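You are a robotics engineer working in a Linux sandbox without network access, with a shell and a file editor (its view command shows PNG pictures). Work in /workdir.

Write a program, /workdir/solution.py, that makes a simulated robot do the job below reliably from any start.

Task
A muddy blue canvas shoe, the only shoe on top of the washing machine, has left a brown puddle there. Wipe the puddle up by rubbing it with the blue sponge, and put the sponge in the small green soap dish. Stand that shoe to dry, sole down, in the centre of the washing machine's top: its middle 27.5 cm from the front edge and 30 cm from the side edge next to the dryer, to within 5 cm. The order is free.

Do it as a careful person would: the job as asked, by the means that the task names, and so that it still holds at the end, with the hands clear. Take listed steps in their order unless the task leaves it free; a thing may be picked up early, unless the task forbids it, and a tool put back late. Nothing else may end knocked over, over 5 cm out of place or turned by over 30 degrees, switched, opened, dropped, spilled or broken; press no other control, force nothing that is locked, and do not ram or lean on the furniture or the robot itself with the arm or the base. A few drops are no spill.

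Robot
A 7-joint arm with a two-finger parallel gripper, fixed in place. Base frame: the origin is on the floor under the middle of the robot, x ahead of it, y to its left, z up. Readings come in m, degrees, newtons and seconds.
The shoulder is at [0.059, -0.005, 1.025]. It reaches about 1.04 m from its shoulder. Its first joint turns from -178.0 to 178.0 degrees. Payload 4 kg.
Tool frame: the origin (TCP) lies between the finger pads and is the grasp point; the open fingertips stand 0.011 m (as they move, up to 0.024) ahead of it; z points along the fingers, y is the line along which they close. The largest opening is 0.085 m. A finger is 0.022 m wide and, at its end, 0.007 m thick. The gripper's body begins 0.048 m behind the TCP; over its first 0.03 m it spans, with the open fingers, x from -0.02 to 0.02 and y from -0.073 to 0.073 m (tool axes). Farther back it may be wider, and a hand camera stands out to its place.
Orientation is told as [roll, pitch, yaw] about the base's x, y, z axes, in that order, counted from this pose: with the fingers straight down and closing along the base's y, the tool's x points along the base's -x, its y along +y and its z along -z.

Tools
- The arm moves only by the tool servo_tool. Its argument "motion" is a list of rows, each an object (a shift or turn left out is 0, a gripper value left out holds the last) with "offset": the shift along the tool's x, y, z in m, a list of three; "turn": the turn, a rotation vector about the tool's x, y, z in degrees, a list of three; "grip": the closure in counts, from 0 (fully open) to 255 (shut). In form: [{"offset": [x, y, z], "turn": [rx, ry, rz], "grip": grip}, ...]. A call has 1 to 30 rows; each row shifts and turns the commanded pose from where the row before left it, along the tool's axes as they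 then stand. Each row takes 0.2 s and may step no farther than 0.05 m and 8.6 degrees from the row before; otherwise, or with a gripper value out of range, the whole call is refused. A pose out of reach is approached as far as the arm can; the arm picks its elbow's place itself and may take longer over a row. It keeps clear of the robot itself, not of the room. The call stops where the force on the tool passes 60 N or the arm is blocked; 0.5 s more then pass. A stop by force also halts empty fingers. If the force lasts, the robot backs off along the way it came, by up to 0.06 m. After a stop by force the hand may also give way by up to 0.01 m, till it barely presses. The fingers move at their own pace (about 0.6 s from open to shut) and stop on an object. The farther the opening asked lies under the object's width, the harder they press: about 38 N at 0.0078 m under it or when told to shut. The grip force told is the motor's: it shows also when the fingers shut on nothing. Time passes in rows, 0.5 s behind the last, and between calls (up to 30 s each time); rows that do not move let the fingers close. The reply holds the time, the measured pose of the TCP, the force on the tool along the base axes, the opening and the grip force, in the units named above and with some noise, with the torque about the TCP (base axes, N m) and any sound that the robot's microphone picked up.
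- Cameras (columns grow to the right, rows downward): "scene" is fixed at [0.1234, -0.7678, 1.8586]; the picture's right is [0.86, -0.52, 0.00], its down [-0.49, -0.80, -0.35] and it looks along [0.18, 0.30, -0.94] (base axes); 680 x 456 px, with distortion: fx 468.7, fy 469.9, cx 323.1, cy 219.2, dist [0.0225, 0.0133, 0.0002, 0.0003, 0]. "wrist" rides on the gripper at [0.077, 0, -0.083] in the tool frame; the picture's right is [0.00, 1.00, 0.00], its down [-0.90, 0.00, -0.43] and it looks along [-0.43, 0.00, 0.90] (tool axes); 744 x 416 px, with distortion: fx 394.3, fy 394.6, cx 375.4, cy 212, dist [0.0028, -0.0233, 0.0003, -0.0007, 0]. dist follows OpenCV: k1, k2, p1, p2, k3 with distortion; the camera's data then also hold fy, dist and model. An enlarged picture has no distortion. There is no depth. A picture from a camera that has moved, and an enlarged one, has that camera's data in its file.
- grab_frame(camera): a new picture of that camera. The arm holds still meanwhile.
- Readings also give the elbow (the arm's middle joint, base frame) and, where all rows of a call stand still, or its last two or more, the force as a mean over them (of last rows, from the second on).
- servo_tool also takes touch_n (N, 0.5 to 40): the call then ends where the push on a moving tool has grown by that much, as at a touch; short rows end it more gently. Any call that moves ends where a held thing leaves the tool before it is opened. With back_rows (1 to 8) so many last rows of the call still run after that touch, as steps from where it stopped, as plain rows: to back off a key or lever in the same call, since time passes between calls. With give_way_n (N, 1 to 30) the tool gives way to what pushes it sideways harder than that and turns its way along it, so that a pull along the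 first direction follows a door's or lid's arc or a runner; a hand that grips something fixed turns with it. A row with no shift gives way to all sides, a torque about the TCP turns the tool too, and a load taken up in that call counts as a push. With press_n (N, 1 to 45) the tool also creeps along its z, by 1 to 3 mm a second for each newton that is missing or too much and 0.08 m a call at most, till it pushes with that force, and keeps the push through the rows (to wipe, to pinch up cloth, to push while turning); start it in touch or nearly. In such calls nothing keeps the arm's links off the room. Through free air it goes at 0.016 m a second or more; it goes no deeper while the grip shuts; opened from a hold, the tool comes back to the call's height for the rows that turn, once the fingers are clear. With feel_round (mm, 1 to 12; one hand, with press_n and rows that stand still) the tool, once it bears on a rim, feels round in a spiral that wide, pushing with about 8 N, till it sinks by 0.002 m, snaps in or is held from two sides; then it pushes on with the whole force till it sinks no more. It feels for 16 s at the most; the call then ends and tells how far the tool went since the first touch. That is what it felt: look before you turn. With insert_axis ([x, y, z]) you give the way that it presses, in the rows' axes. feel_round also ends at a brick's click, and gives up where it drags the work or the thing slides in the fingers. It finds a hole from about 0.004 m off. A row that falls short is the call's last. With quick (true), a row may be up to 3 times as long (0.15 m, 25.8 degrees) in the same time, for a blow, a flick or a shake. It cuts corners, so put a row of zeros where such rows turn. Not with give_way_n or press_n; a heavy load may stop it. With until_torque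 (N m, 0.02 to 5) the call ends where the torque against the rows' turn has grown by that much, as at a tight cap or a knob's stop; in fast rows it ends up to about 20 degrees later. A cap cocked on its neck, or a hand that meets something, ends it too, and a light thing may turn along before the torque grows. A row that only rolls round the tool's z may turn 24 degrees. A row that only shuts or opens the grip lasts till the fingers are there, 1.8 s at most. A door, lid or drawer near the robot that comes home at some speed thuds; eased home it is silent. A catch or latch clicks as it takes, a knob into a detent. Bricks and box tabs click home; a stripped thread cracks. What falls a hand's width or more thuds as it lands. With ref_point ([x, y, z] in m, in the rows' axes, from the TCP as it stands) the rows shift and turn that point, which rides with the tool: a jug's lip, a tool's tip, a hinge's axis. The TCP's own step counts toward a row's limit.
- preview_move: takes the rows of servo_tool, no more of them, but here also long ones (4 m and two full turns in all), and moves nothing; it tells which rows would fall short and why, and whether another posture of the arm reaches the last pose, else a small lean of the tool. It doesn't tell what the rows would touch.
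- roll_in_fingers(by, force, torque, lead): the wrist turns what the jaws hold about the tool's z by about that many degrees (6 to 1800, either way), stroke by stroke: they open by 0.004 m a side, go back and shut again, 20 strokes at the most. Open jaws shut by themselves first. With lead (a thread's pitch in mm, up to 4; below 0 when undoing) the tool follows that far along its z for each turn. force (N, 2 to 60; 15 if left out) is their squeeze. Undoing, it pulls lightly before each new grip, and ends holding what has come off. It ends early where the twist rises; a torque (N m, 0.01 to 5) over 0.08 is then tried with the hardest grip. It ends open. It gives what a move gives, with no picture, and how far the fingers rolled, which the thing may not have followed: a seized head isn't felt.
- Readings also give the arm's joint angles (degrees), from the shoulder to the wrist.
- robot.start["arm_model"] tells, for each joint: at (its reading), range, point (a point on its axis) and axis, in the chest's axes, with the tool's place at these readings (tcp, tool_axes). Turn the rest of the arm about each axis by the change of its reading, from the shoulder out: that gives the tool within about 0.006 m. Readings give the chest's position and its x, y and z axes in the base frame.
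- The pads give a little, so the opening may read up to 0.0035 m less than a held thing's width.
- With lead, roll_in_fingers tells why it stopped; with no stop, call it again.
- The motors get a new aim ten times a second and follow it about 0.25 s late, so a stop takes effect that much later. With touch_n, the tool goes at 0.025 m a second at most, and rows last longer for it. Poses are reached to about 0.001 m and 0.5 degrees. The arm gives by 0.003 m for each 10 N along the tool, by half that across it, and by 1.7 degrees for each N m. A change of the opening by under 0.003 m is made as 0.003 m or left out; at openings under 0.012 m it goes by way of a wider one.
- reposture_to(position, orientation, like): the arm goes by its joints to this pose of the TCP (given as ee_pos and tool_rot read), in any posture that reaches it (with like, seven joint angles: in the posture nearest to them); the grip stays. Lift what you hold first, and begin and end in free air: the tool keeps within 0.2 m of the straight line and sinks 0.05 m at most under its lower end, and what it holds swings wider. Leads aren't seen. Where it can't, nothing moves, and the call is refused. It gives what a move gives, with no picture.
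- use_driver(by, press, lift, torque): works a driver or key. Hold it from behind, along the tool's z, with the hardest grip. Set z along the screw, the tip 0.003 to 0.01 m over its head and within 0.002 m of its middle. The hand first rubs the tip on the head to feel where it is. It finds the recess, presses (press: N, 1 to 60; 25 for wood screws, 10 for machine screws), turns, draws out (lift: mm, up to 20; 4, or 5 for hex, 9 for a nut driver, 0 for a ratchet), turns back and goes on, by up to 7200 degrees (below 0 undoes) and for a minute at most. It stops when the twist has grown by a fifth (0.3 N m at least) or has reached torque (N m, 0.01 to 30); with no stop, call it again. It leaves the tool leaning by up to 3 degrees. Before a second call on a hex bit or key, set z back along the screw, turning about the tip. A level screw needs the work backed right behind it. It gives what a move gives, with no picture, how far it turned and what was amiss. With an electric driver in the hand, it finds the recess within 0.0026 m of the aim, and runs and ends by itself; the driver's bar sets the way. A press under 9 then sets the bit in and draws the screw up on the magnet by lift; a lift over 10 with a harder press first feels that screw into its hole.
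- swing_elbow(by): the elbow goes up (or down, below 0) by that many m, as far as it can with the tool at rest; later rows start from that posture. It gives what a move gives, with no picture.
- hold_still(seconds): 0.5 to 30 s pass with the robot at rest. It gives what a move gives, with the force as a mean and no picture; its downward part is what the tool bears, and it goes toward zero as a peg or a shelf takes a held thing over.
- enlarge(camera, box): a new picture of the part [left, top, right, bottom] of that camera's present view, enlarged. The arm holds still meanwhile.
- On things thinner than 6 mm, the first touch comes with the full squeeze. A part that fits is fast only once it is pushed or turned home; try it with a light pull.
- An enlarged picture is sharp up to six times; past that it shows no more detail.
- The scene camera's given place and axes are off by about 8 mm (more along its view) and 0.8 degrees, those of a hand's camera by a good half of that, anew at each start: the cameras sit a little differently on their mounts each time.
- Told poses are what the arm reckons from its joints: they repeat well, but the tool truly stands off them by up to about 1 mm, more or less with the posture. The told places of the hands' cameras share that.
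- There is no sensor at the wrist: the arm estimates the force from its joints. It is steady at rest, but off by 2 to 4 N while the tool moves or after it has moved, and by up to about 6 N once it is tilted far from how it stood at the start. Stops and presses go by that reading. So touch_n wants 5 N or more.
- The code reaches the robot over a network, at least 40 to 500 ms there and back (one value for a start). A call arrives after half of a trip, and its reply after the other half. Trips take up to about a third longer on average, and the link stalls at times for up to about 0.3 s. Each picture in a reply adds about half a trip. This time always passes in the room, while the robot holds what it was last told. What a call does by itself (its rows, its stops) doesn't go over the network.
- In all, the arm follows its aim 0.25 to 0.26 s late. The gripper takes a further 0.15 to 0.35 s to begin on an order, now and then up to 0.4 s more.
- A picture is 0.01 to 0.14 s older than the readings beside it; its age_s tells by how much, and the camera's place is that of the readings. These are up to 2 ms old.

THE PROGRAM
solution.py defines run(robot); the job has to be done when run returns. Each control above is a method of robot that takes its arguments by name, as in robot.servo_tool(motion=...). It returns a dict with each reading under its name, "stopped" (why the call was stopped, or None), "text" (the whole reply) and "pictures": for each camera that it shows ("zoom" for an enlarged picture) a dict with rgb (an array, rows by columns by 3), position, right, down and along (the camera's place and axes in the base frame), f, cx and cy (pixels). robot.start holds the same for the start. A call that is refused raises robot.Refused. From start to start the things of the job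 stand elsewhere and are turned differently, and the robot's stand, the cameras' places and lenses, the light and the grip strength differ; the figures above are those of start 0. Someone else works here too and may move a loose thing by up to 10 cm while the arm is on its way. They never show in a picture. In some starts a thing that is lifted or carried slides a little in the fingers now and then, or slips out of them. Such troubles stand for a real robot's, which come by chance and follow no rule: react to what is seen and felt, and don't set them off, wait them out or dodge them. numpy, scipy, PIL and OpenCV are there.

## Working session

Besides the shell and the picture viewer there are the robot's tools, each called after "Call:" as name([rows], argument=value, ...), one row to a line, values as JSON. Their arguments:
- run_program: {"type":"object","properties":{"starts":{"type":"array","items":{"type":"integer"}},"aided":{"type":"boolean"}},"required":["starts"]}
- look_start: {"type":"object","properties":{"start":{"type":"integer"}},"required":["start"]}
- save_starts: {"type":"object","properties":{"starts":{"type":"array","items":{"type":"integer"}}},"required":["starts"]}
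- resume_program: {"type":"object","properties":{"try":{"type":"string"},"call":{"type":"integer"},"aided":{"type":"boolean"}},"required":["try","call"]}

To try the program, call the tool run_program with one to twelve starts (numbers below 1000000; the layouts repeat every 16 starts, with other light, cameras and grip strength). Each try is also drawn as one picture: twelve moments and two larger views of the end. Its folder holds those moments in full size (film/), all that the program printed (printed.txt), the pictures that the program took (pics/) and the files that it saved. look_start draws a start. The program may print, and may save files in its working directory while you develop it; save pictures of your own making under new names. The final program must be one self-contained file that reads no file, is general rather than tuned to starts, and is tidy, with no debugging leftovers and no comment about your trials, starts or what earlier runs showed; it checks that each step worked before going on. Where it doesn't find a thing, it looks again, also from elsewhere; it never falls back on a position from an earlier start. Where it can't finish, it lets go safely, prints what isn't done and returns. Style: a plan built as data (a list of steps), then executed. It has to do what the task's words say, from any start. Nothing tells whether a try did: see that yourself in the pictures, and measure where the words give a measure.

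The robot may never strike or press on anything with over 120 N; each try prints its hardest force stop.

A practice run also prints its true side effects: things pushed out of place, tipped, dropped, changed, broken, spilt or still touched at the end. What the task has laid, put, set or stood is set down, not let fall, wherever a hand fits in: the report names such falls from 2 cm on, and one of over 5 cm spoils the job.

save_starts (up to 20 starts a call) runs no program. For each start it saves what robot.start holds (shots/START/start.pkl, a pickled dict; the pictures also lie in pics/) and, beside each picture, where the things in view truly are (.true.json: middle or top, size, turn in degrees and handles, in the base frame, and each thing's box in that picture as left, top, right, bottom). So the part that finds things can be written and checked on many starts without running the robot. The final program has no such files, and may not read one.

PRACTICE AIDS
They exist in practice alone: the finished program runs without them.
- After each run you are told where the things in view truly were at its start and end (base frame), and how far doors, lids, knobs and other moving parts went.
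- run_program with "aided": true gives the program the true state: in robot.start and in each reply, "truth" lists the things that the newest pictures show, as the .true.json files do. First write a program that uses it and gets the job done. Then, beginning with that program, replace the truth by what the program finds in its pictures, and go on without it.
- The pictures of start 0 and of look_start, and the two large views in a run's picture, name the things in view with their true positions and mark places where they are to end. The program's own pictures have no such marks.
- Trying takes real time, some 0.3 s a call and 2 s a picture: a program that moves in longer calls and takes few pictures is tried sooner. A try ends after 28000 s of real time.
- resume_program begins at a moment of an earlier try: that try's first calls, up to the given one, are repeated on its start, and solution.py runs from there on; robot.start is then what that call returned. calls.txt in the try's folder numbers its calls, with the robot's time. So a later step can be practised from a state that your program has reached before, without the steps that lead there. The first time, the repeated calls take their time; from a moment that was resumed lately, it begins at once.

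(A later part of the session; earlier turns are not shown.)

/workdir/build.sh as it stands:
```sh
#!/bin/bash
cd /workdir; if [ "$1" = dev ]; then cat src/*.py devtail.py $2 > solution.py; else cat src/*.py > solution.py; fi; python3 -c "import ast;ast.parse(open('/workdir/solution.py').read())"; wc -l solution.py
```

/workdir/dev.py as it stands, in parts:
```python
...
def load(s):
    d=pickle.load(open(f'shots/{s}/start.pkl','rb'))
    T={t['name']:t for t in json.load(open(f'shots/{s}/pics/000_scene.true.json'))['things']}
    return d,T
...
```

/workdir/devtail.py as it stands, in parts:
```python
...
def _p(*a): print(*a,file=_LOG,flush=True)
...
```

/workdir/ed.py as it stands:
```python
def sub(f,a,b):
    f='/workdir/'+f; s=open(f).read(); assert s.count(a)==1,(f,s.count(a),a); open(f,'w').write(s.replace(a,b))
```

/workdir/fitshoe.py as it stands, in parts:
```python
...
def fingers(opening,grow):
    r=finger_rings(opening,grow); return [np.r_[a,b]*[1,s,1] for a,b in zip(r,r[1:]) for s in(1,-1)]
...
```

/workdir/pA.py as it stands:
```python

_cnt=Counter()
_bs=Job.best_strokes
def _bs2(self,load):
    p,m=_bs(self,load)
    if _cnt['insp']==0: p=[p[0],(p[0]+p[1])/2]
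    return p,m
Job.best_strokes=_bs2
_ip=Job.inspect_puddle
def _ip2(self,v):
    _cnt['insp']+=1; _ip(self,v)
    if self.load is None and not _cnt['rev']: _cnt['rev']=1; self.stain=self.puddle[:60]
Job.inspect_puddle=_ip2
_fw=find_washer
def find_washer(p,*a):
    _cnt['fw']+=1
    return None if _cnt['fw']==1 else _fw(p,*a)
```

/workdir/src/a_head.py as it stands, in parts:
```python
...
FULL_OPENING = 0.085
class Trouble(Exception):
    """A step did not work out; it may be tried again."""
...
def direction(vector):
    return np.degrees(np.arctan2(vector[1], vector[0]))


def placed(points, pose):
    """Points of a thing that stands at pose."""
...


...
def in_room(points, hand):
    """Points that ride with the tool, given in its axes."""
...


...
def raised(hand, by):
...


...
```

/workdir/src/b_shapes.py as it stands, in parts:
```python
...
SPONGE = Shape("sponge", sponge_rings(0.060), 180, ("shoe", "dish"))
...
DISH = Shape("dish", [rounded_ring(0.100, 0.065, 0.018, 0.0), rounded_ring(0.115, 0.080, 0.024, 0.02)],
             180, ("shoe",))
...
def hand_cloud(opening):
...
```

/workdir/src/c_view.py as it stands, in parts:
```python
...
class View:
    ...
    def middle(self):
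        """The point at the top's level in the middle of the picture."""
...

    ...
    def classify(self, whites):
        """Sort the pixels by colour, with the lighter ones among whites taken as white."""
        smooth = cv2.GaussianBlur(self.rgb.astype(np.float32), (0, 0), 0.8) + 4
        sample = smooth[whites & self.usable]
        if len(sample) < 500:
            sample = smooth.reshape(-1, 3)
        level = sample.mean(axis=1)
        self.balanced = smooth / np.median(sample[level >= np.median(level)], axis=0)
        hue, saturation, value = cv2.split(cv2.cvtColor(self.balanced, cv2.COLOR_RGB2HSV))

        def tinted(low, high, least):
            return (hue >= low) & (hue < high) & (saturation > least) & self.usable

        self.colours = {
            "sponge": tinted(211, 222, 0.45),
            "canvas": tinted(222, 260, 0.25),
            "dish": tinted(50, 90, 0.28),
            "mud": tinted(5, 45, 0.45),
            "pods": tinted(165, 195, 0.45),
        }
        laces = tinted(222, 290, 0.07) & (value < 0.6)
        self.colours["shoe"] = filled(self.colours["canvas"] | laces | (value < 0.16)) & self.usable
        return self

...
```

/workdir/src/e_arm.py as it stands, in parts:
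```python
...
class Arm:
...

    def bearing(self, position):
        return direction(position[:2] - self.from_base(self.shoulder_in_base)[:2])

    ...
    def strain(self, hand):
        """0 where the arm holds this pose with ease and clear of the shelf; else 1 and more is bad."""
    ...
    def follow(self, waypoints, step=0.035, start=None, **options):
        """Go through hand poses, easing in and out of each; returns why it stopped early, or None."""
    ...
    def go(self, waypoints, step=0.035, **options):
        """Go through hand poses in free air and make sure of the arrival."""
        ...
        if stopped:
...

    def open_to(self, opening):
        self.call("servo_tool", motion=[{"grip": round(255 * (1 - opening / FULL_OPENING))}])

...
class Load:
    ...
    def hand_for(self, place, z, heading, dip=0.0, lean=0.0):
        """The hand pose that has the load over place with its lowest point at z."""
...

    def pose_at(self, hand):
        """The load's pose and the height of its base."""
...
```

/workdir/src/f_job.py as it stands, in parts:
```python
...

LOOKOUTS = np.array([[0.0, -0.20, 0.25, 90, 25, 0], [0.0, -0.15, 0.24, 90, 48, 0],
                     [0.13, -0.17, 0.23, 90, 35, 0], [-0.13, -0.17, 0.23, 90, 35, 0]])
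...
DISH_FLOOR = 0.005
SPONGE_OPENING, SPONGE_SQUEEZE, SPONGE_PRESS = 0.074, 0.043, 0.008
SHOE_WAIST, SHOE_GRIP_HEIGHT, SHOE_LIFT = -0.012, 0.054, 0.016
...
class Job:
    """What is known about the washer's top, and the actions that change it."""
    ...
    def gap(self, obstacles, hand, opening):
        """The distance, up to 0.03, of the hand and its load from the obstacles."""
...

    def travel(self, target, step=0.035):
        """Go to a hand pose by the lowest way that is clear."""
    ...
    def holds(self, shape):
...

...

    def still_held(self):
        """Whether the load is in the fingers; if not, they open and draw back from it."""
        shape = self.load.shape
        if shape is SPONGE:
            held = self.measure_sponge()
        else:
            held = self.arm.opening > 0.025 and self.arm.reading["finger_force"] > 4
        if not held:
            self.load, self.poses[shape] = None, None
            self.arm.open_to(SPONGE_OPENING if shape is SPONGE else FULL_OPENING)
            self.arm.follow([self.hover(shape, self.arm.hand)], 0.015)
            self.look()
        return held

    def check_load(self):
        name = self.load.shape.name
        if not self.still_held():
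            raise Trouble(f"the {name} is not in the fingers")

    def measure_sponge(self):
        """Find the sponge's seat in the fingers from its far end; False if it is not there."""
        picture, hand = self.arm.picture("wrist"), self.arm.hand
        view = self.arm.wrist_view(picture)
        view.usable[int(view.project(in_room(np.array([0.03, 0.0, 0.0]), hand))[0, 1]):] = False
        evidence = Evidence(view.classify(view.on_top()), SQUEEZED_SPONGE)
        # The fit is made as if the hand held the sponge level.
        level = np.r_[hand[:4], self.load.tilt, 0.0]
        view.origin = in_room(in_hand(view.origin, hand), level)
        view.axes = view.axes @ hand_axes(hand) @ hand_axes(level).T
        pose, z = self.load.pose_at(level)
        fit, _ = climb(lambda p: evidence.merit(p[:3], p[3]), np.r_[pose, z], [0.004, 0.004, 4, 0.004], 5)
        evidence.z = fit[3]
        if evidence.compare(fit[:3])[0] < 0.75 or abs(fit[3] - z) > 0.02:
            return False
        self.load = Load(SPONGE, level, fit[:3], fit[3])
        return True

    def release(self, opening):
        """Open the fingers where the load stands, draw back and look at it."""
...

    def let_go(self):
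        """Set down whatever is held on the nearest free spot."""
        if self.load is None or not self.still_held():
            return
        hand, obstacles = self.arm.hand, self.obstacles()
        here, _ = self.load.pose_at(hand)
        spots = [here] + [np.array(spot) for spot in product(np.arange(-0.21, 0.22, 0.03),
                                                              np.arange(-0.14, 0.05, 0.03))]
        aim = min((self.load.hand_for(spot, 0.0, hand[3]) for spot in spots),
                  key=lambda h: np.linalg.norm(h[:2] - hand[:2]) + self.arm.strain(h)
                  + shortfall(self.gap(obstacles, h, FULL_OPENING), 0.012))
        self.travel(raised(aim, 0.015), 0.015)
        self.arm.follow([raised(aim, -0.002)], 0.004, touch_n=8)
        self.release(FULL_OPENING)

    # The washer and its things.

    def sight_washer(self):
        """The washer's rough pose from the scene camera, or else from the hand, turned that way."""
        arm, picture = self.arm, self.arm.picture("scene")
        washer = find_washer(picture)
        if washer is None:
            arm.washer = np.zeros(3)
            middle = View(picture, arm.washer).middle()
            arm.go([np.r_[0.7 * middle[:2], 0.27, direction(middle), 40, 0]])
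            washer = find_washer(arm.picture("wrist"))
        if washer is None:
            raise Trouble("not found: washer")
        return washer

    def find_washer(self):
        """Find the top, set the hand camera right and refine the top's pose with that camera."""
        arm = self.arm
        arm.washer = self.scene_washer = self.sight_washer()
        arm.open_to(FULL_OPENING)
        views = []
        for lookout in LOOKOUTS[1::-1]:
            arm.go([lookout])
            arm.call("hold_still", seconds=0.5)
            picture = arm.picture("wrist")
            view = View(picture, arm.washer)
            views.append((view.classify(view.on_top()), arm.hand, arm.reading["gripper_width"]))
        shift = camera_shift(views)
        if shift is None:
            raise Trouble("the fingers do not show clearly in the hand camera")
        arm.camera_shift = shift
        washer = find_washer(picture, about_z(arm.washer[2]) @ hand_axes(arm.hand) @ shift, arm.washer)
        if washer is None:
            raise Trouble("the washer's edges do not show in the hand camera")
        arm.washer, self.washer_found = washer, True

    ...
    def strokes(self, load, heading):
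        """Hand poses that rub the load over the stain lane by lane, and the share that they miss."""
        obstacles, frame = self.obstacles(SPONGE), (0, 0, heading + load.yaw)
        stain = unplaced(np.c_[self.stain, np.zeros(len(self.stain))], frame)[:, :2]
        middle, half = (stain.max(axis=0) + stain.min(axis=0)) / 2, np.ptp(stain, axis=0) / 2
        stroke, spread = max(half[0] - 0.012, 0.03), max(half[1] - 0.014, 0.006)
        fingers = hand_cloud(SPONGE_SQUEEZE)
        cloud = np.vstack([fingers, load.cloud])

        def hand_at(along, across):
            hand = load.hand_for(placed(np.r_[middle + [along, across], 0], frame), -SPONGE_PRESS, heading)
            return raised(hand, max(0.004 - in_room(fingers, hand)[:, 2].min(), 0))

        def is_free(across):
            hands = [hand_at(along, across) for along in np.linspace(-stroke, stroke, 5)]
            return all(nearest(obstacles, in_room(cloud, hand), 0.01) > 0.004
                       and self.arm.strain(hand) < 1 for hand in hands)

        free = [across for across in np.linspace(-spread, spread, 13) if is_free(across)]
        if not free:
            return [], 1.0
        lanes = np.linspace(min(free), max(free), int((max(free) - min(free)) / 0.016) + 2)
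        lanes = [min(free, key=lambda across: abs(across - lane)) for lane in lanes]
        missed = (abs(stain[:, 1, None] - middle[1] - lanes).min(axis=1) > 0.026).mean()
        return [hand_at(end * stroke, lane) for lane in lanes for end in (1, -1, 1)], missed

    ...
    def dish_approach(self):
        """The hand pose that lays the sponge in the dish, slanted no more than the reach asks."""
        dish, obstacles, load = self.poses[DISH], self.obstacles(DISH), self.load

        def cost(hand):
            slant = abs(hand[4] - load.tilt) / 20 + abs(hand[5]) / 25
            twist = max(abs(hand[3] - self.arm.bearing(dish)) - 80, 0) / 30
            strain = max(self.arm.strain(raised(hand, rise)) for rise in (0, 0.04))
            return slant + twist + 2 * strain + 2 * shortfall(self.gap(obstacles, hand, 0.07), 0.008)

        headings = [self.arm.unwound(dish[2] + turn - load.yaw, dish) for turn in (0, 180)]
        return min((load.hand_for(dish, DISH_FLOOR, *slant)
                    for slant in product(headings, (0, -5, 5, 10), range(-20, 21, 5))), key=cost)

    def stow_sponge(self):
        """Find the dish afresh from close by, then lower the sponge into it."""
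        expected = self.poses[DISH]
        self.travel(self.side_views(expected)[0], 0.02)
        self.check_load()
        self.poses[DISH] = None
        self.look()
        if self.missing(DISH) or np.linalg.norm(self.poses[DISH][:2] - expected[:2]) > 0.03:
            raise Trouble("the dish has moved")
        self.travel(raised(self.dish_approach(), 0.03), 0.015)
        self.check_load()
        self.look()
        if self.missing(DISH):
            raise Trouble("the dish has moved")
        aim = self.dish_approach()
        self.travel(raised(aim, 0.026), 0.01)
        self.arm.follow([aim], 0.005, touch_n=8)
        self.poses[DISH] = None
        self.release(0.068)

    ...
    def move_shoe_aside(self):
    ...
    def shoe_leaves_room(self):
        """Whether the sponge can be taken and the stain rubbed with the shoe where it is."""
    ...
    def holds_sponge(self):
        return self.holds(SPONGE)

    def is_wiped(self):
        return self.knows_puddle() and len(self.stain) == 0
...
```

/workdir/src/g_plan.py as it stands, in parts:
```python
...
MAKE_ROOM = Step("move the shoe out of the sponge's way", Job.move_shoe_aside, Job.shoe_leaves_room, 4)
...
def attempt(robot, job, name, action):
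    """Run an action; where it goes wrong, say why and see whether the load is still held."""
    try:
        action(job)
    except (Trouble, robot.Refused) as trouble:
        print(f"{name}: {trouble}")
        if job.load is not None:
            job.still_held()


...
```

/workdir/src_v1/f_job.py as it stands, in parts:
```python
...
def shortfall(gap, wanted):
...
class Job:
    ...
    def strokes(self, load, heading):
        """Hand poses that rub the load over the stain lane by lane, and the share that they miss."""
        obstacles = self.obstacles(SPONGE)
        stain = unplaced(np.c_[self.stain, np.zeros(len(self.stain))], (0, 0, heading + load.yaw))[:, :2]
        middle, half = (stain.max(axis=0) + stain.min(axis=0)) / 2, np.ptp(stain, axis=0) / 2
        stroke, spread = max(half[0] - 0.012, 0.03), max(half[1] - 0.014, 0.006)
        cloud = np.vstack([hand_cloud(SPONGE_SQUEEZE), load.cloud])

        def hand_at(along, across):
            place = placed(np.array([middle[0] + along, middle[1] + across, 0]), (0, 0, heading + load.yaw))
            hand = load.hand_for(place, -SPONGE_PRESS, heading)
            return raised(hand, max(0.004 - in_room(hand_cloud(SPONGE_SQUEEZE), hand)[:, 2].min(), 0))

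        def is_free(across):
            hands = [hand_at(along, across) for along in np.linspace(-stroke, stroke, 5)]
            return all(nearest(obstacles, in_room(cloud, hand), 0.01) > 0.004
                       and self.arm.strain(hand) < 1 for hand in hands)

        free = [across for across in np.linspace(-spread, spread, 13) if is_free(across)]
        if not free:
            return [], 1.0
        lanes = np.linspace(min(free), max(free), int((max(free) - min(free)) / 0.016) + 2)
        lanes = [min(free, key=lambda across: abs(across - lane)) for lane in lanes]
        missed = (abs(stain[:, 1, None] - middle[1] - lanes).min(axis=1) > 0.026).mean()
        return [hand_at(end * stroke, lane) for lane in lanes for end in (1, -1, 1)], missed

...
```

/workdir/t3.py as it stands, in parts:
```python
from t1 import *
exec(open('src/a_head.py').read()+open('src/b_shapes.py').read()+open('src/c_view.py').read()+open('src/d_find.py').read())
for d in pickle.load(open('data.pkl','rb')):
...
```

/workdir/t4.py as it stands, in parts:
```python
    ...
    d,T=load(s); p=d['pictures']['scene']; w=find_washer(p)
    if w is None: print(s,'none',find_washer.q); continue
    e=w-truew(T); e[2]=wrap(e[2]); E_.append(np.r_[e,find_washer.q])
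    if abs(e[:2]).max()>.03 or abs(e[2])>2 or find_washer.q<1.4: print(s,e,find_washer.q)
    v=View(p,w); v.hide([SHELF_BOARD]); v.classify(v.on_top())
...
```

```bash
cd /workdir && python3 - <<'EOF'
from ed import sub
sub('src/c_view.py','''        """Sort the pixels by colour, with the lighter ones among whites taken as white."""''','''        """Sort the pixels by colour, with the lighter pale ones among whites taken as white."""''')
sub('src/c_view.py','''        sample = smooth[whites & self.usable]
''','''        sample = smooth[whites & self.usable & (smooth.min(axis=2) > 0.66 * smooth.max(axis=2))]
''')
sub('src/e_arm.py','''    def bearing(self, position):''','''    def grips(self):
        return self.opening > 0.025 and self.reading["finger_force"] > 1

    def bearing(self, position):''')
sub('src/e_arm.py','''    def open_to(self''','''    def turn_to(self, lookout):
        """Go there upright and tilt only then, which keeps the wrist well away from the shoulder."""
        self.go([np.r_[lookout[:4], 0.0, 0.0], lookout])

    def open_to(self''')
s=open('src/f_job.py').read()
a=s.index('    def still_held(self)'); b=s.index('    def measure_sponge')
s=s[:a]+'''    def check_load(self):
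        """Make sure that the load sits in the fingers as it should; if not, leave it."""
        shape = self.load.shape
        if not self.arm.grips():
            self.let_go()
            raise Trouble(f"the {shape.name} has left the fingers")
        if shape is SPONGE and not self.measure_sponge():
            self.let_go()
            raise Trouble("the sponge sits badly in the fingers")

'''+s[b:]
a=s.index('    def let_go(self)'); b=s.index('    # The washer and its things')
s=s[:a]+'''    def let_go(self):
        """Set down whatever is held on the nearest free spot, and open the fingers."""
        if self.load is None:
            return
        opening = SPONGE_OPENING if self.holds(SPONGE) else FULL_OPENING
        if self.arm.grips():
            hand, obstacles = self.arm.hand, self.obstacles()
            spots = [self.load.pose_at(hand)[0], *product(np.arange(-0.21, 0.22, 0.03),
                                                          np.arange(-0.14, 0.05, 0.03))]
            aim = min((self.load.hand_for(np.array(spot), 0.0, hand[3]) for spot in spots),
                      key=lambda h: np.linalg.norm(h[:2] - hand[:2]) + self.arm.strain(h)
                      + shortfall(self.gap(obstacles, h, opening), 0.012))
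            self.travel(raised(aim, 0.015), 0.015)
            self.arm.follow([raised(aim, -0.002)], 0.004, touch_n=8)
        self.release(opening)

'''+s[b:]
open('src/f_job.py','w').write(s)
sub('src/f_job.py','''            arm.go([np.r_[0.7 * middle[:2], 0.27, direction(middle), 40, 0]])
''','''            arm.turn_to(np.r_[0.8 * middle[:2], 0.27, direction(middle), 30, 0])
''')
sub('src/f_job.py','''            arm.go([lookout])
''','''            arm.go([lookout]) if views else arm.turn_to(lookout)
''')
sub('src/f_job.py','''        views = []
        for lookout in LOOKOUTS[1::-1]:
            arm.go([lookout]) if views else arm.turn_to(lookout)
''','''        arm.turn_to(LOOKOUTS[1])
        views = []
        for lookout in LOOKOUTS[1::-1]:
            arm.go([lookout])
''')
sub('src/f_job.py','[0.0, -0.15, 0.24, 90, 48, 0]','[0.0, -0.13, 0.24, 90, 45, 0]')
sub('src/f_job.py','''        return self.holds(SPONGE)

''','''        return self.holds(SPONGE) and self.arm.grips()

''')
sub('src/g_plan.py','''    """Run an action; where it goes wrong, say why and see whether the load is still held."""''','''    """Run an action; where it goes wrong, say why."""''')
sub('src/g_plan.py','''        if job.load is not None:
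            job.still_held()
''','')
EOF
python3 t8.py 2>&1 | grep -A1 -E "014_start1(28|30)" | tr '|' '\n' | awk '$2>=220' | head; sed -i 's/E_.append(np.r_\[e,find_washer.q\])/E_.append(np.r_[e,0])/; s/ or find_washer.q<1.4//; s/,find_washer.q)/)/' t4.py; python3 t4.py
```

```text
 119 220 1.09,0.87 159 
10 canvas shoe [-0.0092 -0.0016  0.0377]
28 soap dish not found
44 soap dish [-0.0042  0.0105 -0.7791]
49 [-0.0322  0.0027 -1.3435]
50 soap dish not found
53 canvas shoe [-0.0095 -0.0035  1.1504]
68 soap dish [-0.004   0.0093 -0.4844]
76 soap dish not found
[0.0102 0.0114 0.5449 0.    ] [0.0322 0.0285 1.4459 0.    ] 0.0
```

```bash
cd /workdir && cp pA.py pB.py && cat >> pB.py <<'EOF'
object.__setattr__(MAKE_ROOM,'done',lambda j: _cnt['aside']>0 and Job.shoe_leaves_room(j))
def _aside(j): _cnt['aside']+=1; Job.move_shoe_aside(j)
object.__setattr__(MAKE_ROOM,'action',_aside)
_tr=Job.travel
def _tr2(self,target,step=0.035):
    if self.load is not None:
        n=self.load.shape.name; _cnt[n]+=1
        if (n,_cnt[n]) in (('sponge',8),('shoe',2)):
            h=self.arm.hand; _tr(self,h+(target-h)*.5,step); _p('== DEV DROP',n); self.arm.open_to(.085); raise Trouble('dev drop')
    _tr(self,target,step)
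Job.travel=_tr2
EOF
./build.sh dev pB.py
```

```text
1335 solution.py
```

Call:
run_program(starts=[128,130,142], aided=true)

```text
start 128: the program ran to its end; ended at 366 s after 207 calls; force stops 0; side effects: soap dish was pushed out of place; picture: runs/015_start128/film.png
truly, at the start (base frame, m): blue sponge middle [0.262, -0.714, 0.865]; soap dish middle [0.526, -0.597, 0.86], turned 108.0 degrees; canvas shoe middle [0.128, -0.735, 0.897], turned 135.0 degrees; washer top top [0.35, -0.661, 0.85], turned -135.0 degrees; washer program dial middle [0.149, -0.453, 0.776], turned to -0.0 degrees (shut 0.0, open 315.0); washer power button middle [0.045, -0.568, 0.76], slid to -0.0 (shut 0.0, open 0.002); washer start button middle [-0.029, -0.643, 0.76], slid to -0.0 (shut 0.0, open 0.002)
truly, at the end (base frame, m): blue sponge middle [0.205, -0.524, 0.869]; soap dish middle [0.208, -0.524, 0.86], turned 137.0 degrees; canvas shoe middle [0.361, -0.67, 0.897], turned 128.0 degrees; washer program dial middle [0.149, -0.453, 0.776], turned to -0.0 degrees (shut 0.0, open 315.0); washer soap drawer middle [0.341, -0.39, 0.77], slid to 0.0 (shut 0.0, open 0.2); stain remover middle [0.436, -0.756, 1.385], turned -135.0 degrees; stain remover middle [0.491, -0.698, 1.385], turned -134.0 degrees
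truly, parts that move: washer program dial turns from 0 (shut) to 315 (open) degrees: -0 at the start, -0 to -0 on the way, -0 at the end; washer power button slides from 0 (shut) to 2 (open) mm: -0 at the start, -0 to -0 on the way, -0 at the end; washer start button slides from 0 (shut) to 2 (open) mm: -0 at the start, -0 to -0 on the way, -0 at the end; washer soap drawer slides from 0 (shut) to 200 (open) mm: 0 at the start, 0 to 0 on the way, 0 at the end; dryer water tank slides from 0 (shut) to 200 (open) mm: 0 at the start, 0 to 0 on the way, 0 at the end
put the sponge in the soap dish: dev drop
stand the shoe in the centre: dev drop
wipe up the puddle: the rubbing did not take the mud up
wipe up the puddle: there is no room to wipe
wipe up the puddle: there is no room to wipe
wipe up the puddle: there is no room to wipe
wipe up the puddle: there is no room to wipe
wipe up the puddle: there is no room to wipe
done

start 130: the program ran to its end; ended at 284 s after 181 calls; force stops 0; side effects: none; picture: runs/015_start130/film.png
truly, at the start (base frame, m): blue sponge middle [0.262, -0.643, 0.865]; soap dish middle [0.511, -0.541, 0.86], turned 29.0 degrees; canvas shoe middle [0.11, -0.674, 0.897], turned 152.0 degrees; washer top top [0.35, -0.59, 0.85], turned -135.0 degrees; laundry door middle [0.426, 0.123, 1.051], slid to 0.89 (shut 0.0, open 0.895); washer soap drawer middle [0.341, -0.319, 0.77], slid to 0.0 (shut 0.0, open 0.2)
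truly, at the end (base frame, m): blue sponge middle [0.519, -0.537, 0.869]; soap dish middle [0.521, -0.536, 0.86], turned 29.0 degrees; canvas shoe middle [0.356, -0.586, 0.897], turned 126.0 degrees; washer program dial middle [0.149, -0.382, 0.776], turned to -0.0 degrees (shut 0.0, open 315.0); washer soap drawer middle [0.341, -0.319, 0.77], slid to 0.0 (shut 0.0, open 0.2); stain remover middle [0.436, -0.685, 1.385], turned -135.0 degrees; stain remover middle [0.491, -0.628, 1.385], turned -134.0 degrees
truly, parts that move: laundry door slides from 0 (shut) to 895 (open) mm: 890 at the start, 890 to 890 on the way, 890 at the end; washer soap drawer slides from 0 (shut) to 200 (open) mm: 0 at the start, 0 to 0 on the way, 0 at the end; washer program dial turns from 0 (shut) to 315 (open) degrees: -0 at the start, -0 to -0 on the way, -0 at the end; dryer water tank slides from 0 (shut) to 200 (open) mm: 0 at the start, 0 to 0 on the way, 0 at the end
put the sponge in the soap dish: dev drop
pick up the sponge: the sponge sits badly in the fingers
stand the shoe in the centre: dev drop
done

start 142: the program ran to its end; ended at 247 s after 165 calls; force stops 0; side effects: none; picture: runs/015_start142/film.png
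truly, at the start (base frame, m): blue sponge middle [0.227, -0.608, 0.865]; soap dish middle [0.349, -0.31, 0.86], turned 60.0 degrees; canvas shoe middle [0.123, -0.638, 0.897], turned 136.0 degrees; washer top top [0.315, -0.555, 0.85], turned -135.0 degrees; washer power button middle [0.01, -0.462, 0.76], slid to -0.0 (shut 0.0, open 0.002); washer program dial middle [0.114, -0.347, 0.776], turned to -0.0 degrees (shut 0.0, open 315.0); washer start button middle [-0.064, -0.537, 0.76], slid to -0.0 (shut 0.0, open 0.002)
truly, at the end (base frame, m): blue sponge middle [0.339, -0.292, 0.869]; soap dish middle [0.337, -0.294, 0.86], turned 75.0 degrees; canvas shoe middle [0.317, -0.552, 0.897], turned 129.0 degrees; washer program dial middle [0.114, -0.347, 0.776], turned to -0.0 degrees (shut 0.0, open 315.0); washer soap drawer middle [0.306, -0.284, 0.77], slid to 0.0 (shut 0.0, open 0.2); stain remover middle [0.401, -0.649, 1.385], turned -135.0 degrees; stain remover middle [0.456, -0.592, 1.385], turned -134.0 degrees
truly, parts that move: washer power button slides from 0 (shut) to 2 (open) mm: -0 at the start, -0 to -0 on the way, -0 at the end; washer program dial turns from 0 (shut) to 315 (open) degrees: -0 at the start, -0 to -0 on the way, -0 at the end; washer start button slides from 0 (shut) to 2 (open) mm: -0 at the start, -0 to -0 on the way, -0 at the end; washer soap drawer slides from 0 (shut) to 200 (open) mm: 0 at the start, 0 to 0 on the way, 0 at the end; dryer water tank slides from 0 (shut) to 200 (open) mm: 0 at the start, 0 to 0 on the way, 0 at the end; laundry door slides from 0 (shut) to 895 (open) mm: 890 at the start, 890 to 890 on the way, 890 at the end; washer door turns from 0 (shut) to 130 (open) degrees: 0 at the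 start, 0 to 0 on the way, 0 at the end
put the sponge in the soap dish: dev drop
stand the shoe in the centre: dev drop
done
```

```bash
cd /workdir && awk '/^== draw back/{c++} c>=1' runs/015_start128/log.txt | sed -n 14,50p | cut -c1-200; echo; grep -E "^==|held|look  sp| move 1 126|stopped" runs/015_start142/log.txt | cut -c1-190 | sed -n 12,75p
```

```text
153   pic wrist
       cmp shoe 0.91 0.48 
     look  sponge [-0.002 -0.195 89.929] e(1,1,-0) dish [-0.003 -0.194 94.076] e(1,1,2) shoe [ -0.005   0.016 263.686] e(3,-1,0)
   stain 0 of 1189
   cpu 0.9
== pick up the sponge
  -- reach_for
  -- let_go
154   move 5  t 276.3 [-0.003 -0.211  0.145 90.01   9.7    0.394] F [-2.8, 0.3, 0.3] w 0.0853 0.2 q [-81, 27, -4, 82, -4, 63, 33]  
155   move 1 33 t 277.8 [-0.003 -0.211  0.145 90.01   9.8    0.394] F [-1.7, -0.3, 0.2] w 0.0745 0.1 q [-81, 27, -4, 82, -4, 63, 33]  
156   pic wrist
     look  sponge [-0.002 -0.195 89.806] e(0,1,-0) dish [-0.003 -0.195 93.076] e(1,1,1) shoe [ -0.005   0.016 263.686] e(3,-1,0)
157   move 9  t 281.8 [-0.003 -0.209  0.094 89.59  15.    -0.193] F [-1.7, 0.9, 1.0] w 0.0745 0.1 q [-84, 27, -6, 93, -7, 47, 37]  
158   pic wrist
       cmp sponge 0.94 1.0 
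159   move 9  t 285.6 [-0.002 -0.198  0.042 89.691 14.9   -0.193] F [-1.4, 0.5, -0.3] w 0.0745 0.0 q [-83, 32, -6, 95, -7, 40, 38]  
160   pic wrist
       cmp sponge 0.96 0.85 
161   move 1 126 t 288.0 [-0.001 -0.198  0.044 90.042 15.2    0.   ] F [-1.4, 2.5, 3.8] w 0.0432 4.9 q [-83, 32, -6, 95, -8, 40, 38]  
162   move 3  t 289.4 [-0.001 -0.198  0.061 90.068 15.     0.097] F [-0.7, -0.6, -2.4] w 0.0429 3.6 q [-83, 31, -6, 94, -8, 44, 38]  
163   pic wrist
     held True [-0.0055 -0.001   0.0432] -1.7 0.97  e(-1.0,2.3,-2) z 1.9
   cpu 0.7
== wipe up the puddle
164   move 10  t 293.2 [ 0.086 -0.201  0.057 91.295 15.4    0.193] F [-1.1, -1.6, 2.1] w 0.0429 3.6 q [-91, 37, -6, 83, -9, 49, 48]  
165   pic wrist
     held True [-0.0061 -0.0007  0.0433] -1.7 0.96  e(-0.6,2.1,-2) z 1.8
166   pic wrist
     look  dish [ 0.001 -0.194 92.699] e(2,0,0) shoe [ -0.005   0.016 263.686] e(3,-1,0)
167   move 1  t 295.8 [ 0.086 -0.2    0.05  91.812 15.101 -0.483] F [-0.8, 0.8, -0.4] w 0.0429 2.9 q [-91, 38, -6, 83, -8, 48, 48]  
168   move 5  t 297.7 [ 0.086 -0.199  0.039 91.868 15.2    0.097] F [-1.0, 1.4, 6.9] w 0.0432 5.7 q [-91, 39, -6, 84, -9, 47, 49]  
169   move 25  t 303.6 [ 0.079 -0.201  0.038 91.842 15.1    0.   ] F [-3.8, 2.6, 6.2] w 0.0435 5.9 q [-92, 38, -7, 85, -8, 46, 47]  
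170   move 25  t 309.5 [ 0.086 -0.202  0.039 91.842 15.1    0.   ] F [-3.0, 3.7, 5.5] w 0.0432 5.3 q [-92, 38, -7, 84, -8, 47, 48]  
171   move 3  t 311.0 [ 0.086 -0.201  0.055 91.868 15.2    0.097] F [-1.2, 1.5, -0.7] w 0.0429 3.7 q [-92, 37, -7, 83, -8, 49, 48]  
172   pic wrist
     held True [-0.0066 -0.0002  0.0442] -0.2 0.96  e(-0.3,2.0,-0) z 1.4
  -- inspect_puddle

     held True [-0.0071 -0.0002  0.0435] -0.3 0.96  e(-0.0,2.4,-0) z -2.6
== wipe up the puddle
     held True [-0.0064 -0.0002  0.0417] -0.3 0.96  e(-0.0,2.1,0) z -0.8
     held True [-0.0067 -0.0002  0.0424] 0.2 0.96  e(-0.3,2.2,1) z -0.8
== wipe up the puddle
     held True [-0.0075 -0.0005  0.0431] -0.3 0.96  e(-0.1,1.6,-0) z -1.3
     held True [-0.0072 -0.0005  0.0422] -0.3 0.96  e(0.0,2.4,-0) z -0.8
== put the sponge in the soap dish
     held True [-0.0071 -0.0002  0.0414] 0.4 0.97  e(0.2,1.4,1) z -0.0
== DEV DROP sponge
== TROUBLE put the sponge in the soap dish Trouble('dev drop')
== pick up the sponge
     look  sponge [-0.135 -0.184 47.977] e(-1,2,-90) dish [-0.201 -0.145 12.805] e(0,1,-2) shoe [  0.205  -0.075 268.993] e(-1,-1,-1)
     look  sponge [-0.135 -0.184 46.805] e(-1,2,89) dish [-0.201 -0.145 14.555] e(-0,1,-0) shoe [  0.205  -0.075 268.993] e(-1,-1,-1)
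77   move 1 126 t 108.5 [-0.138 -0.188  0.034 46.765 20.1   -0.094] F [-0.7, -1.1, 1.9] w 0.0443 3.8 q [-39, 16, 9, 128, 28, 23, -65]  
     held True [-0.0019 -0.006   0.0376] -3.2 0.94  e(-2.1,7.2,85) z -12.8
== put the sponge in the soap dish
     held True [-0.0024 -0.006   0.0377] -2.7 0.94  e(-5.7,3.7,-5) z -12.5
     held True [-0.0019 -0.0058  0.0373] -2.2 0.94  e(0.4,7.3,87) z -11.8
     look  sponge [  -0.208   -0.163 -147.766] e(2,2,87) dish [-0.205 -0.166 32.76 ] e(-0,1,3) shoe [  0.205  -0.075 268.993] e(-1,-1,-1)
== stand the shoe in the centre
     look  sponge [  -0.208   -0.163 -147.766] e(2,2,87) dish [-0.205 -0.166 32.76 ] e(-0,1,3) shoe [  0.206  -0.074 268.993] e(-0,-0,-1)
== DEV DROP shoe
== TROUBLE stand the shoe in the centre Trouble('dev drop')
== stand the shoe in the centre
     look  sponge [  -0.208   -0.163 -147.766] e(2,2,87) dish [-0.205 -0.166 32.76 ] e(-0,1,3) shoe [  0.096  -0.033 265.788] e(0,-0,-0)
     look  sponge [  -0.208   -0.163 -147.766] e(2,2,87) dish [-0.205 -0.166 32.76 ] e(-0,1,3) shoe [  0.097  -0.033 265.788] e(1,-0,-0)
115   move 7  t 168.7 [ 0.     0.012  0.066 85.861 20.2   -0.375] F [0.6, -1.3, -2.7] w 0.0338 27.6 q [-75, 37, -11, 84, 1, 40, 18] stopped in row 6: the force on the tool changed by as much
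     look  sponge [  -0.208   -0.163 -147.766] e(2,2,87) dish [-0.205 -0.166 32.76 ] e(-0,1,3) shoe [ -0.007   0.002 264.602] e(0,-0,1)
== draw back and look the work over
     look  sponge [  -0.216   -0.165 -142.788] e(-6,-1,-88) dish [-0.205 -0.166 29.828] e(-1,1,0) shoe None
     look  sponge [  -0.216   -0.165 -142.788] e(-6,-1,-88) dish [-0.205 -0.166 29.828] e(-1,1,0) shoe [ -0.007   0.002 264.484] e(0,0,1)
     look  sponge [  -0.213   -0.165 -142.793] e(-3,-1,-88) dish [-0.205 -0.166 30.078] e(-1,1,0) shoe [ -0.007   0.002 264.484] e(0,0,1)
== pick up the sponge
     look  sponge [  -0.209   -0.163 -144.989] e(1,1,-90) dish [-0.205 -0.166 32.656] e(-0,1,3) shoe [ -0.007   0.002 264.484] e(0,0,1)
133   move 1 126 t 192.9 [-0.211 -0.164  0.043 35.417 10.3    0.098] F [0.3, -1.1, 3.7] w 0.0446 5.3 q [-55, 23, -20, 113, 25, 44, -81]  
     held True [-0.0027  0.0006  0.0378] -179.9 0.96  e(1.7,2.1,-90) z 0.6
== wipe up the puddle
     held True [-0.0024  0.0004  0.0391] -180.4 0.96  e(-1.7,2.1,-0) z 0.1
     held True [-0.0021  0.0009  0.0374] -179.4 0.96  e(-0.9,2.0,1) z 1.1
== put the sponge in the soap dish
     held True [-0.0025  0.0013  0.0388] -178.9 0.96  e(-1.2,1.8,1) z 0.3
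     held True [-0.0026  0.0007  0.0383] -179.9 0.96  e(1.7,2.1,-89) z 0.5
     look  sponge [  -0.205   -0.164 -148.745] e(2,2,-89) dish [  -0.205   -0.165 -149.447] e(-1,1,1) shoe [ -0.007   0.002 264.484] e(0,0,1)
== draw back and look the work over
     look  sponge [  -0.209   -0.166 -148.479] e(-2,-1,-89) dish [-0.205 -0.167 30.301] e(-1,-1,1) shoe None
     look  sponge [  -0.209   -0.166 -148.479] e(-2,-1,-89) dish [-0.205 -0.167 30.301] e(-1,-1,1) shoe [ -0.007   0.001 264.461] e(-0,-1,1)
     look  sponge [  -0.204   -0.166 -148.979] e(3,-0,-89) dish [-0.205 -0.166 30.051] e(-1,-0,0) shoe [ -0.007   0.001 264.461] e(-0,-1,1)
== let go
```

View /workdir/runs/015_start128/film.png

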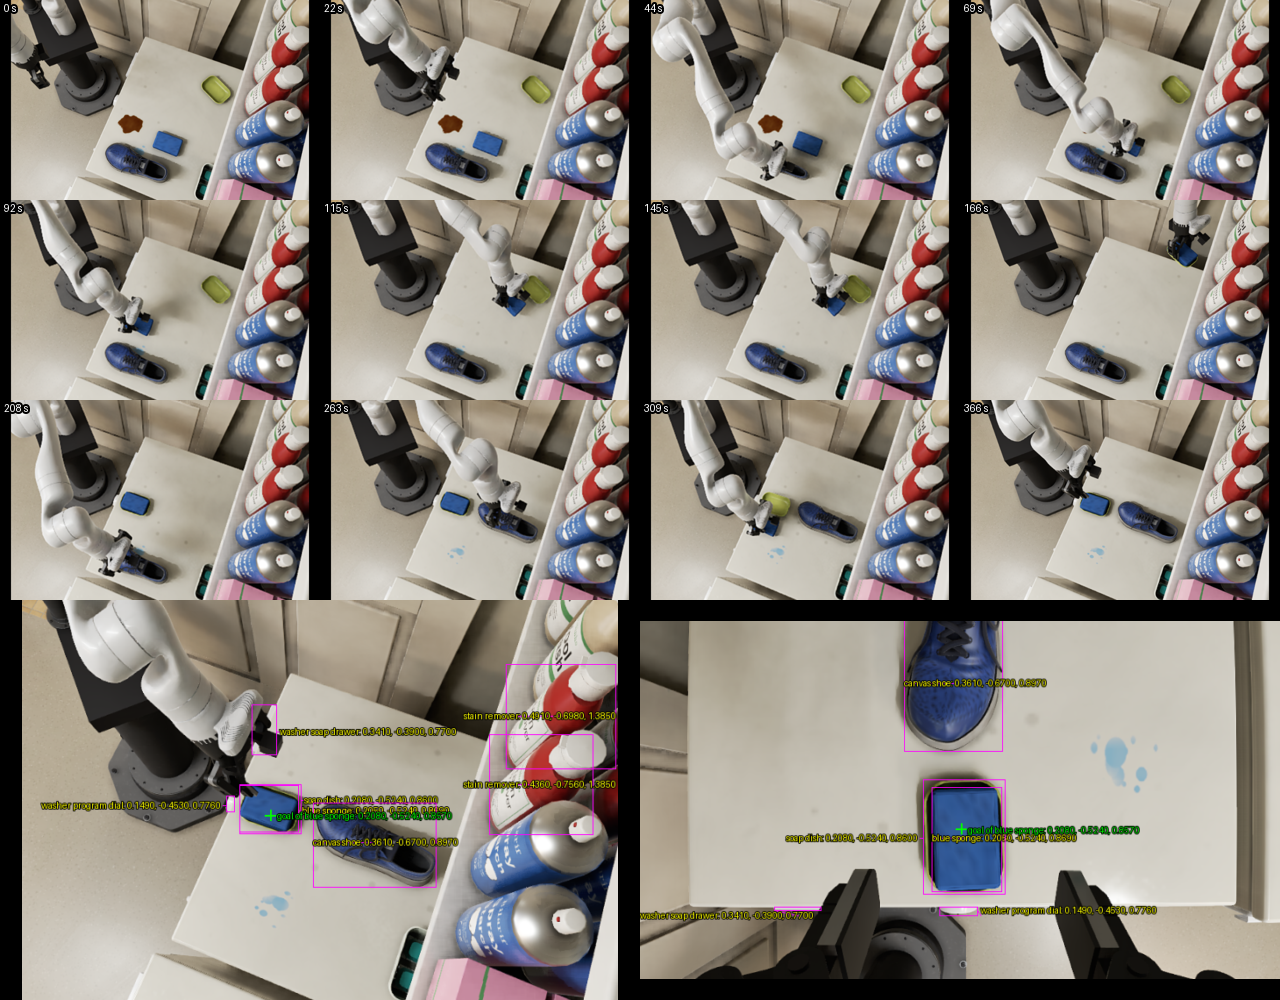

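```bash
cd /workdir && awk '/DEV DROP sponge/{c++} c>=1' runs/015_start128/log.txt | sed -n 1,72p | cut -c1-175; grep -n -A3 "move 1 51" runs/013_start112/log.txt | cut -c1-150 | head -3; grep -h -B1 "move 1 51" runs/01[23]_*/log.txt | grep -v "^--" | cut -c1-120 | awk 'NR%3!=0' | head -0; ls runs/015_start128/pics | grep png | sed -n 36,56p | tr '\n' ' '
```

```text
== DEV DROP sponge
66   move 1 0 t 120.7 [-0.131  0.034  0.078 67.112 20.4    0.187] F [-1.6, 0.0, -0.1] w 0.0853 0.1 q [-56, 48, -4, 58, 10, 54, -19]  
== TROUBLE put the sponge in the soap dish Trouble('dev drop')
   cpu 0.4
== pick up the sponge
  -- reach_for
  -- let_go
67   move 1 33 t 122.2 [-0.131  0.034  0.078 67.112 20.4    0.187] F [-1.7, 0.1, -0.3] w 0.0745 0.0 q [-56, 48, -4, 58, 10, 54, -19]  
68   move 10  t 125.1 [-0.141  0.009  0.179 67.112 20.4    0.187] F [0.5, 2.2, -0.6] w 0.0745 0.0 q [-55, 41, -4, 54, 8, 66, -18]  
69   pic wrist
     look  sponge [-0.118  0.036 71.647] e(1,-1,89) dish [-0.177  0.08  62.452] e(1,-0,-1) shoe [  0.207  -0.103 267.531] e(1,-0,-1)
70   move 4  t 127.6 [-0.108 -0.002  0.132 71.658 20.014 13.942] F [-0.9, 1.0, 1.7] w 0.0745 0.1 q [-72, 42, -16, 64, -2, 55, -3]  
71   move 1 33 t 128.7 [-0.108 -0.002  0.131 71.598 19.903 13.857] F [-0.6, -1.8, 1.2] w 0.0745 0.1 q [-72, 42, -16, 63, -2, 55, -3]  
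72   pic wrist
     look  sponge [-0.117  0.036 73.183] e(2,-0,-89) dish [-0.175  0.081 62.702] e(3,0,-1) shoe [  0.207  -0.103 267.531] e(1,-0,-1)
73   move 9  t 132.6 [-0.11   0.013  0.083 73.073 19.8   13.865] F [-1.1, 0.6, 0.9] w 0.0745 0.0 q [-72, 47, -16, 64, -2, 51, -1]  
74   pic wrist
       cmp sponge 0.88 1.0 
75   move 9  t 136.4 [-0.116  0.031  0.035 73.189 20.142 14.215] F [-1.1, 1.5, 0.1] w 0.0745 0.0 q [-70, 51, -16, 64, -2, 45, -1]  
76   pic wrist
       cmp sponge 0.89 0.81 
77   move 1 126 t 139.6 [-0.115  0.03   0.036 73.178 20.236 14.112] F [-3.4, 0.4, 1.5] w 0.0435 6.3 q [-70, 51, -15, 64, -2, 45, -1]  
78   move 10  t 142.5 [-0.116  0.031  0.055 73.342 20.1    0.   ] F [-2.7, 0.2, 1.2] w 0.0435 5.6 q [-59, 49, -5, 61, 7, 50, -10]  
79   pic wrist
     held True [-0.004   0.0001  0.0319] -1.5 0.95  e(0.5,2.3,90) z 1.9
   cpu 0.9
== put the sponge in the soap dish
80   move 4  t 145.1 [-0.083 -0.003  0.07  69.977 20.5    0.094] F [0.0, -1.6, -0.9] w 0.0435 5.3 q [-62, 44, -4, 68, 6, 48, -10]  
81   pic wrist
     held True [-0.0037 -0.      0.0318] -0.5 0.95  e(0.9,1.8,-89) z 2.3
82   pic wrist
     look  dish [-0.18   0.082 62.665] e(1,0,-1) shoe [  0.207  -0.103 267.531] e(1,-0,-1)
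83   move 12  t 149.9 [-0.185  0.075  0.064 63.542 19.9    0.   ] F [-2.8, 0.2, 2.5] w 0.0435 5.7 q [-48, 55, 2, 46, 7, 61, -26]  
84   pic wrist
     held True [-0.0028  0.0003  0.0324] -2.0 0.95  e(0.1,1.8,-90) z 0.2
85   pic wrist
     look  dish [-0.18   0.082 62.665] e(1,0,-1) shoe [  0.207  -0.103 267.531] e(1,-0,-1)
86   move 1  t 152.7 [-0.184  0.075  0.062 64.308 20.3   -0.094] F [-2.1, 1.0, -0.1] w 0.0435 5.3 q [-48, 55, 2, 47, 7, 59, -25]  
87   move 8  t 155.1 [-0.184  0.074  0.036 64.307 20.4   -0.094] F [-1.3, 0.5, 1.4] w 0.0435 6.6 q [-48, 56, 0, 50, 9, 56, -27]  
88   move 1 51 t 156.8 [-0.184  0.074  0.035 64.808 20.3   -0.094] F [-0.4, -0.1, -1.0] w 0.0705 0.0 q [-48, 56, 0, 50, 9, 56, -26]  
89   move 10  t 159.7 [-0.198  0.049  0.138 64.308 20.3   -0.094] F [-1.2, 0.5, 1.2] w 0.0705 0.1 q [-47, 48, 1, 48, 8, 66, -26]  
90   pic wrist
     look  sponge None dish [ -0.182   0.078 153.798] e(13,25,-90) shoe [  0.207  -0.103 267.531] e(1,-0,-1)
   cpu 1.1
== find the sponge, the dish and the shoe
91   pic scene
     look  sponge [  -0.262    0.069 -115.646] e(-67,16,-90) dish [ -0.182   0.078 153.798] e(13,25,-90) shoe [  0.207  -0.103 267.531] e(1,-0,-1)
   cpu 0.1
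== pick up the sponge
  -- reach_for
  -- let_go
92   move 4  t 163.0 [-0.285  0.044  0.133 64.074 20.356 -6.943] F [-2.0, 0.7, -1.2] w 0.0705 0.1 q [-35, 51, 5, 42, 13, 74, -35]  
93   move 1 33 t 164.8 [-0.286  0.044  0.133 64.221 20.251 -6.853] F [-1.4, -0.3, 0.5] w 0.0725 0.1 q [-35, 51, 5, 42, 13, 74, -34]  
94   pic wrist
       cmp sponge 0.27 1.0 OUT
     look  sponge None dish [ -0.254   0.064 153.548] e(27,16,-90) shoe [  0.207  -0.103 267.531] e(1,-0,-1)
95   pic scene
     look  sponge None dish [ -0.254   0.064 153.548] e(27,16,-90) shoe [  0.207  -0.103 267.531] e(1,-0,-1)
96   move 16  t 170.9 [-0.001 -0.201  0.25  89.984 24.9    0.091] F [-0.5, -0.9, 1.7] w 0.0748 0.0 q [-90, 17, -9, 82, -13, 62, 40]  ['heard: thud']
97   pic wrist
     look  sponge [-0.001 -0.196 89.973] e(2,0,-2) dish [-0.003 -0.193 92.238] e(1,2,-0) shoe [  0.209  -0.106 267.031] e(3,-3,-1)
98   move 5  t 173.7 [-0.001 -0.212  0.146 90.125 10.2   -0.098] F [-2.5, 1.5, 0.9] w 0.0748 0.0 q [-82, 26, -6, 83, -3, 62, 33]  
99   move 1 33 t 174.8 [-0.001 -0.212  0.146 90.125 10.2   -0.098] F [-1.8, 1.6, 1.0] w 0.0748 0.2 q [-82, 26, -6, 83, -3, 62, 33]  
100   pic wrist
     look  sponge [-0.002 -0.195 92.144] e(1,1,1) dish [-0.003 -0.194 93.988] e(1,1,2) shoe [  0.209  -0.106 267.031] e(3,-3,-1)
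101   move 9  t 178.9 [-0.001 -0.204  0.094 91.742 10.1    0.   ] F [0.6, -1.9, -0.8] w 0.0748 0.0 q [-83, 30, -8, 86, -2, 55, 34]  
102   pic wrist
       cmp sponge 0.94 1.0 
103   move 9  t 182.7 [-0.002 -0.198  0.042 92.242 10.     0.   ] F [-2.5, -2.5, -0.3] w 0.0748 0.2 q [-82, 34, -7, 90, -2, 48, 34]  
104   pic wrist
       cmp sponge 0.96 0.89 
105   move 1 126 t 185.0 [-0.001 -0.197  0.045 92.242  9.9    0.   ] F [-1.5, 0.9, 2.5] w 0.0432 5.8 q [-82, 34, -7, 89, -2, 48, 34]  
79:46   move 1 51 t 89.7 [-0.182  0.07   0.045 63.463 19.8    0.094] F [-0.6, -3.4, 0.3] w 0.0684 0.0 q [-42, 56, 19, 49, -10, 58, -18]  
80-47   move 10  t 92.4 [-0.195  0.045  0.146 63.463 19.9    0.094] F [1.1, -1.6, -0.3] w 0.0684 0.1 q [-41, 49, 20, 46, -9, 69, -19]  
81-48   pic wrist
112_wrist.png 113_scene.png 116_wrist.png 117_scene.png 119_wrist.png 123_wrist.png 125_wrist.png 127_wrist.png 131_wrist.png 133_wrist.png 134_wrist.png 137_wrist.png 138_wrist.png 143_wrist.png 147_wrist.png 149_wrist.png 151_wrist.png 160_wrist.png 163_wrist.png 165_wrist.png 167_wrist.png 
```

```bash
cd /workdir && python3 - <<'EOF'
from ed import sub
sub('src/f_job.py','''        """The hand pose that lays the sponge in the dish, slanted no more than the reach asks."""
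        dish, obstacles, load = self.poses[DISH], self.obstacles(DISH), self.load
''','''        """The hand pose that lays the sponge in the dish, slanted no more than the reach asks.

        The fingertips stay above the rim, or they would wedge in the dish as they open.
        """
        dish, obstacles, load = self.poses[DISH], self.obstacles(DISH), self.load
''')
sub('src/f_job.py','''            return slant + twist + 2 * strain + 2 * shortfall(self.gap(obstacles, hand, 0.07), 0.008)
''','''            crowding = shortfall(self.gap(obstacles, hand, SPONGE_RELEASE), 0.008)
            return slant + twist + 2 * strain + 2 * crowding
''')
sub('src/f_job.py','''        return min((load.hand_for(dish, DISH_FLOOR, *slant)
                    for slant in product(headings, (0, -5, 5, 10), range(-20, 21, 5))), key=cost)
''','''        aim = min((load.hand_for(dish, DISH_FLOOR, *slant)
                   for slant in product(headings, (0, -5, 5, 10), range(-20, 21, 5))), key=cost)
        return kept_above(aim, SPONGE_RELEASE, DISH.height + 0.004)
''')
sub('src/f_job.py','self.release(0.068)','self.release(SPONGE_RELEASE)')
sub('src/f_job.py','SPONGE_OPENING, SPONGE_SQUEEZE, SPONGE_PRESS = 0.074, 0.043, 0.008','''SPONGE_OPENING, SPONGE_SQUEEZE, SPONGE_RELEASE = 0.074, 0.043, 0.067
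SPONGE_PRESS = 0.008''')
sub('src/f_job.py','''        fingers = hand_cloud(SPONGE_SQUEEZE)
        cloud = np.vstack([fingers, load.cloud])
''','''        cloud = np.vstack([hand_cloud(SPONGE_SQUEEZE), load.cloud])
''')
sub('src/f_job.py','''            hand = load.hand_for(placed(np.r_[middle + [along, across], 0], frame), -SPONGE_PRESS, heading)
            return raised(hand, max(0.004 - in_room(fingers, hand)[:, 2].min(), 0))
''','''            place = placed(np.r_[middle + [along, across], 0], frame)
            return kept_above(load.hand_for(place, -SPONGE_PRESS, heading), SPONGE_SQUEEZE, 0.004)
''')
open('src/b_shapes.py','a').write('''

def kept_above(hand, opening, level):
    """The hand pose, raised as far as it takes to keep the fingertips above level."""
    return raised(hand, max(level - in_room(hand_cloud(opening), hand)[:, 2].min(), 0.0))
''')
EOF
./build.sh dev
```

```text
1317 solution.py
```

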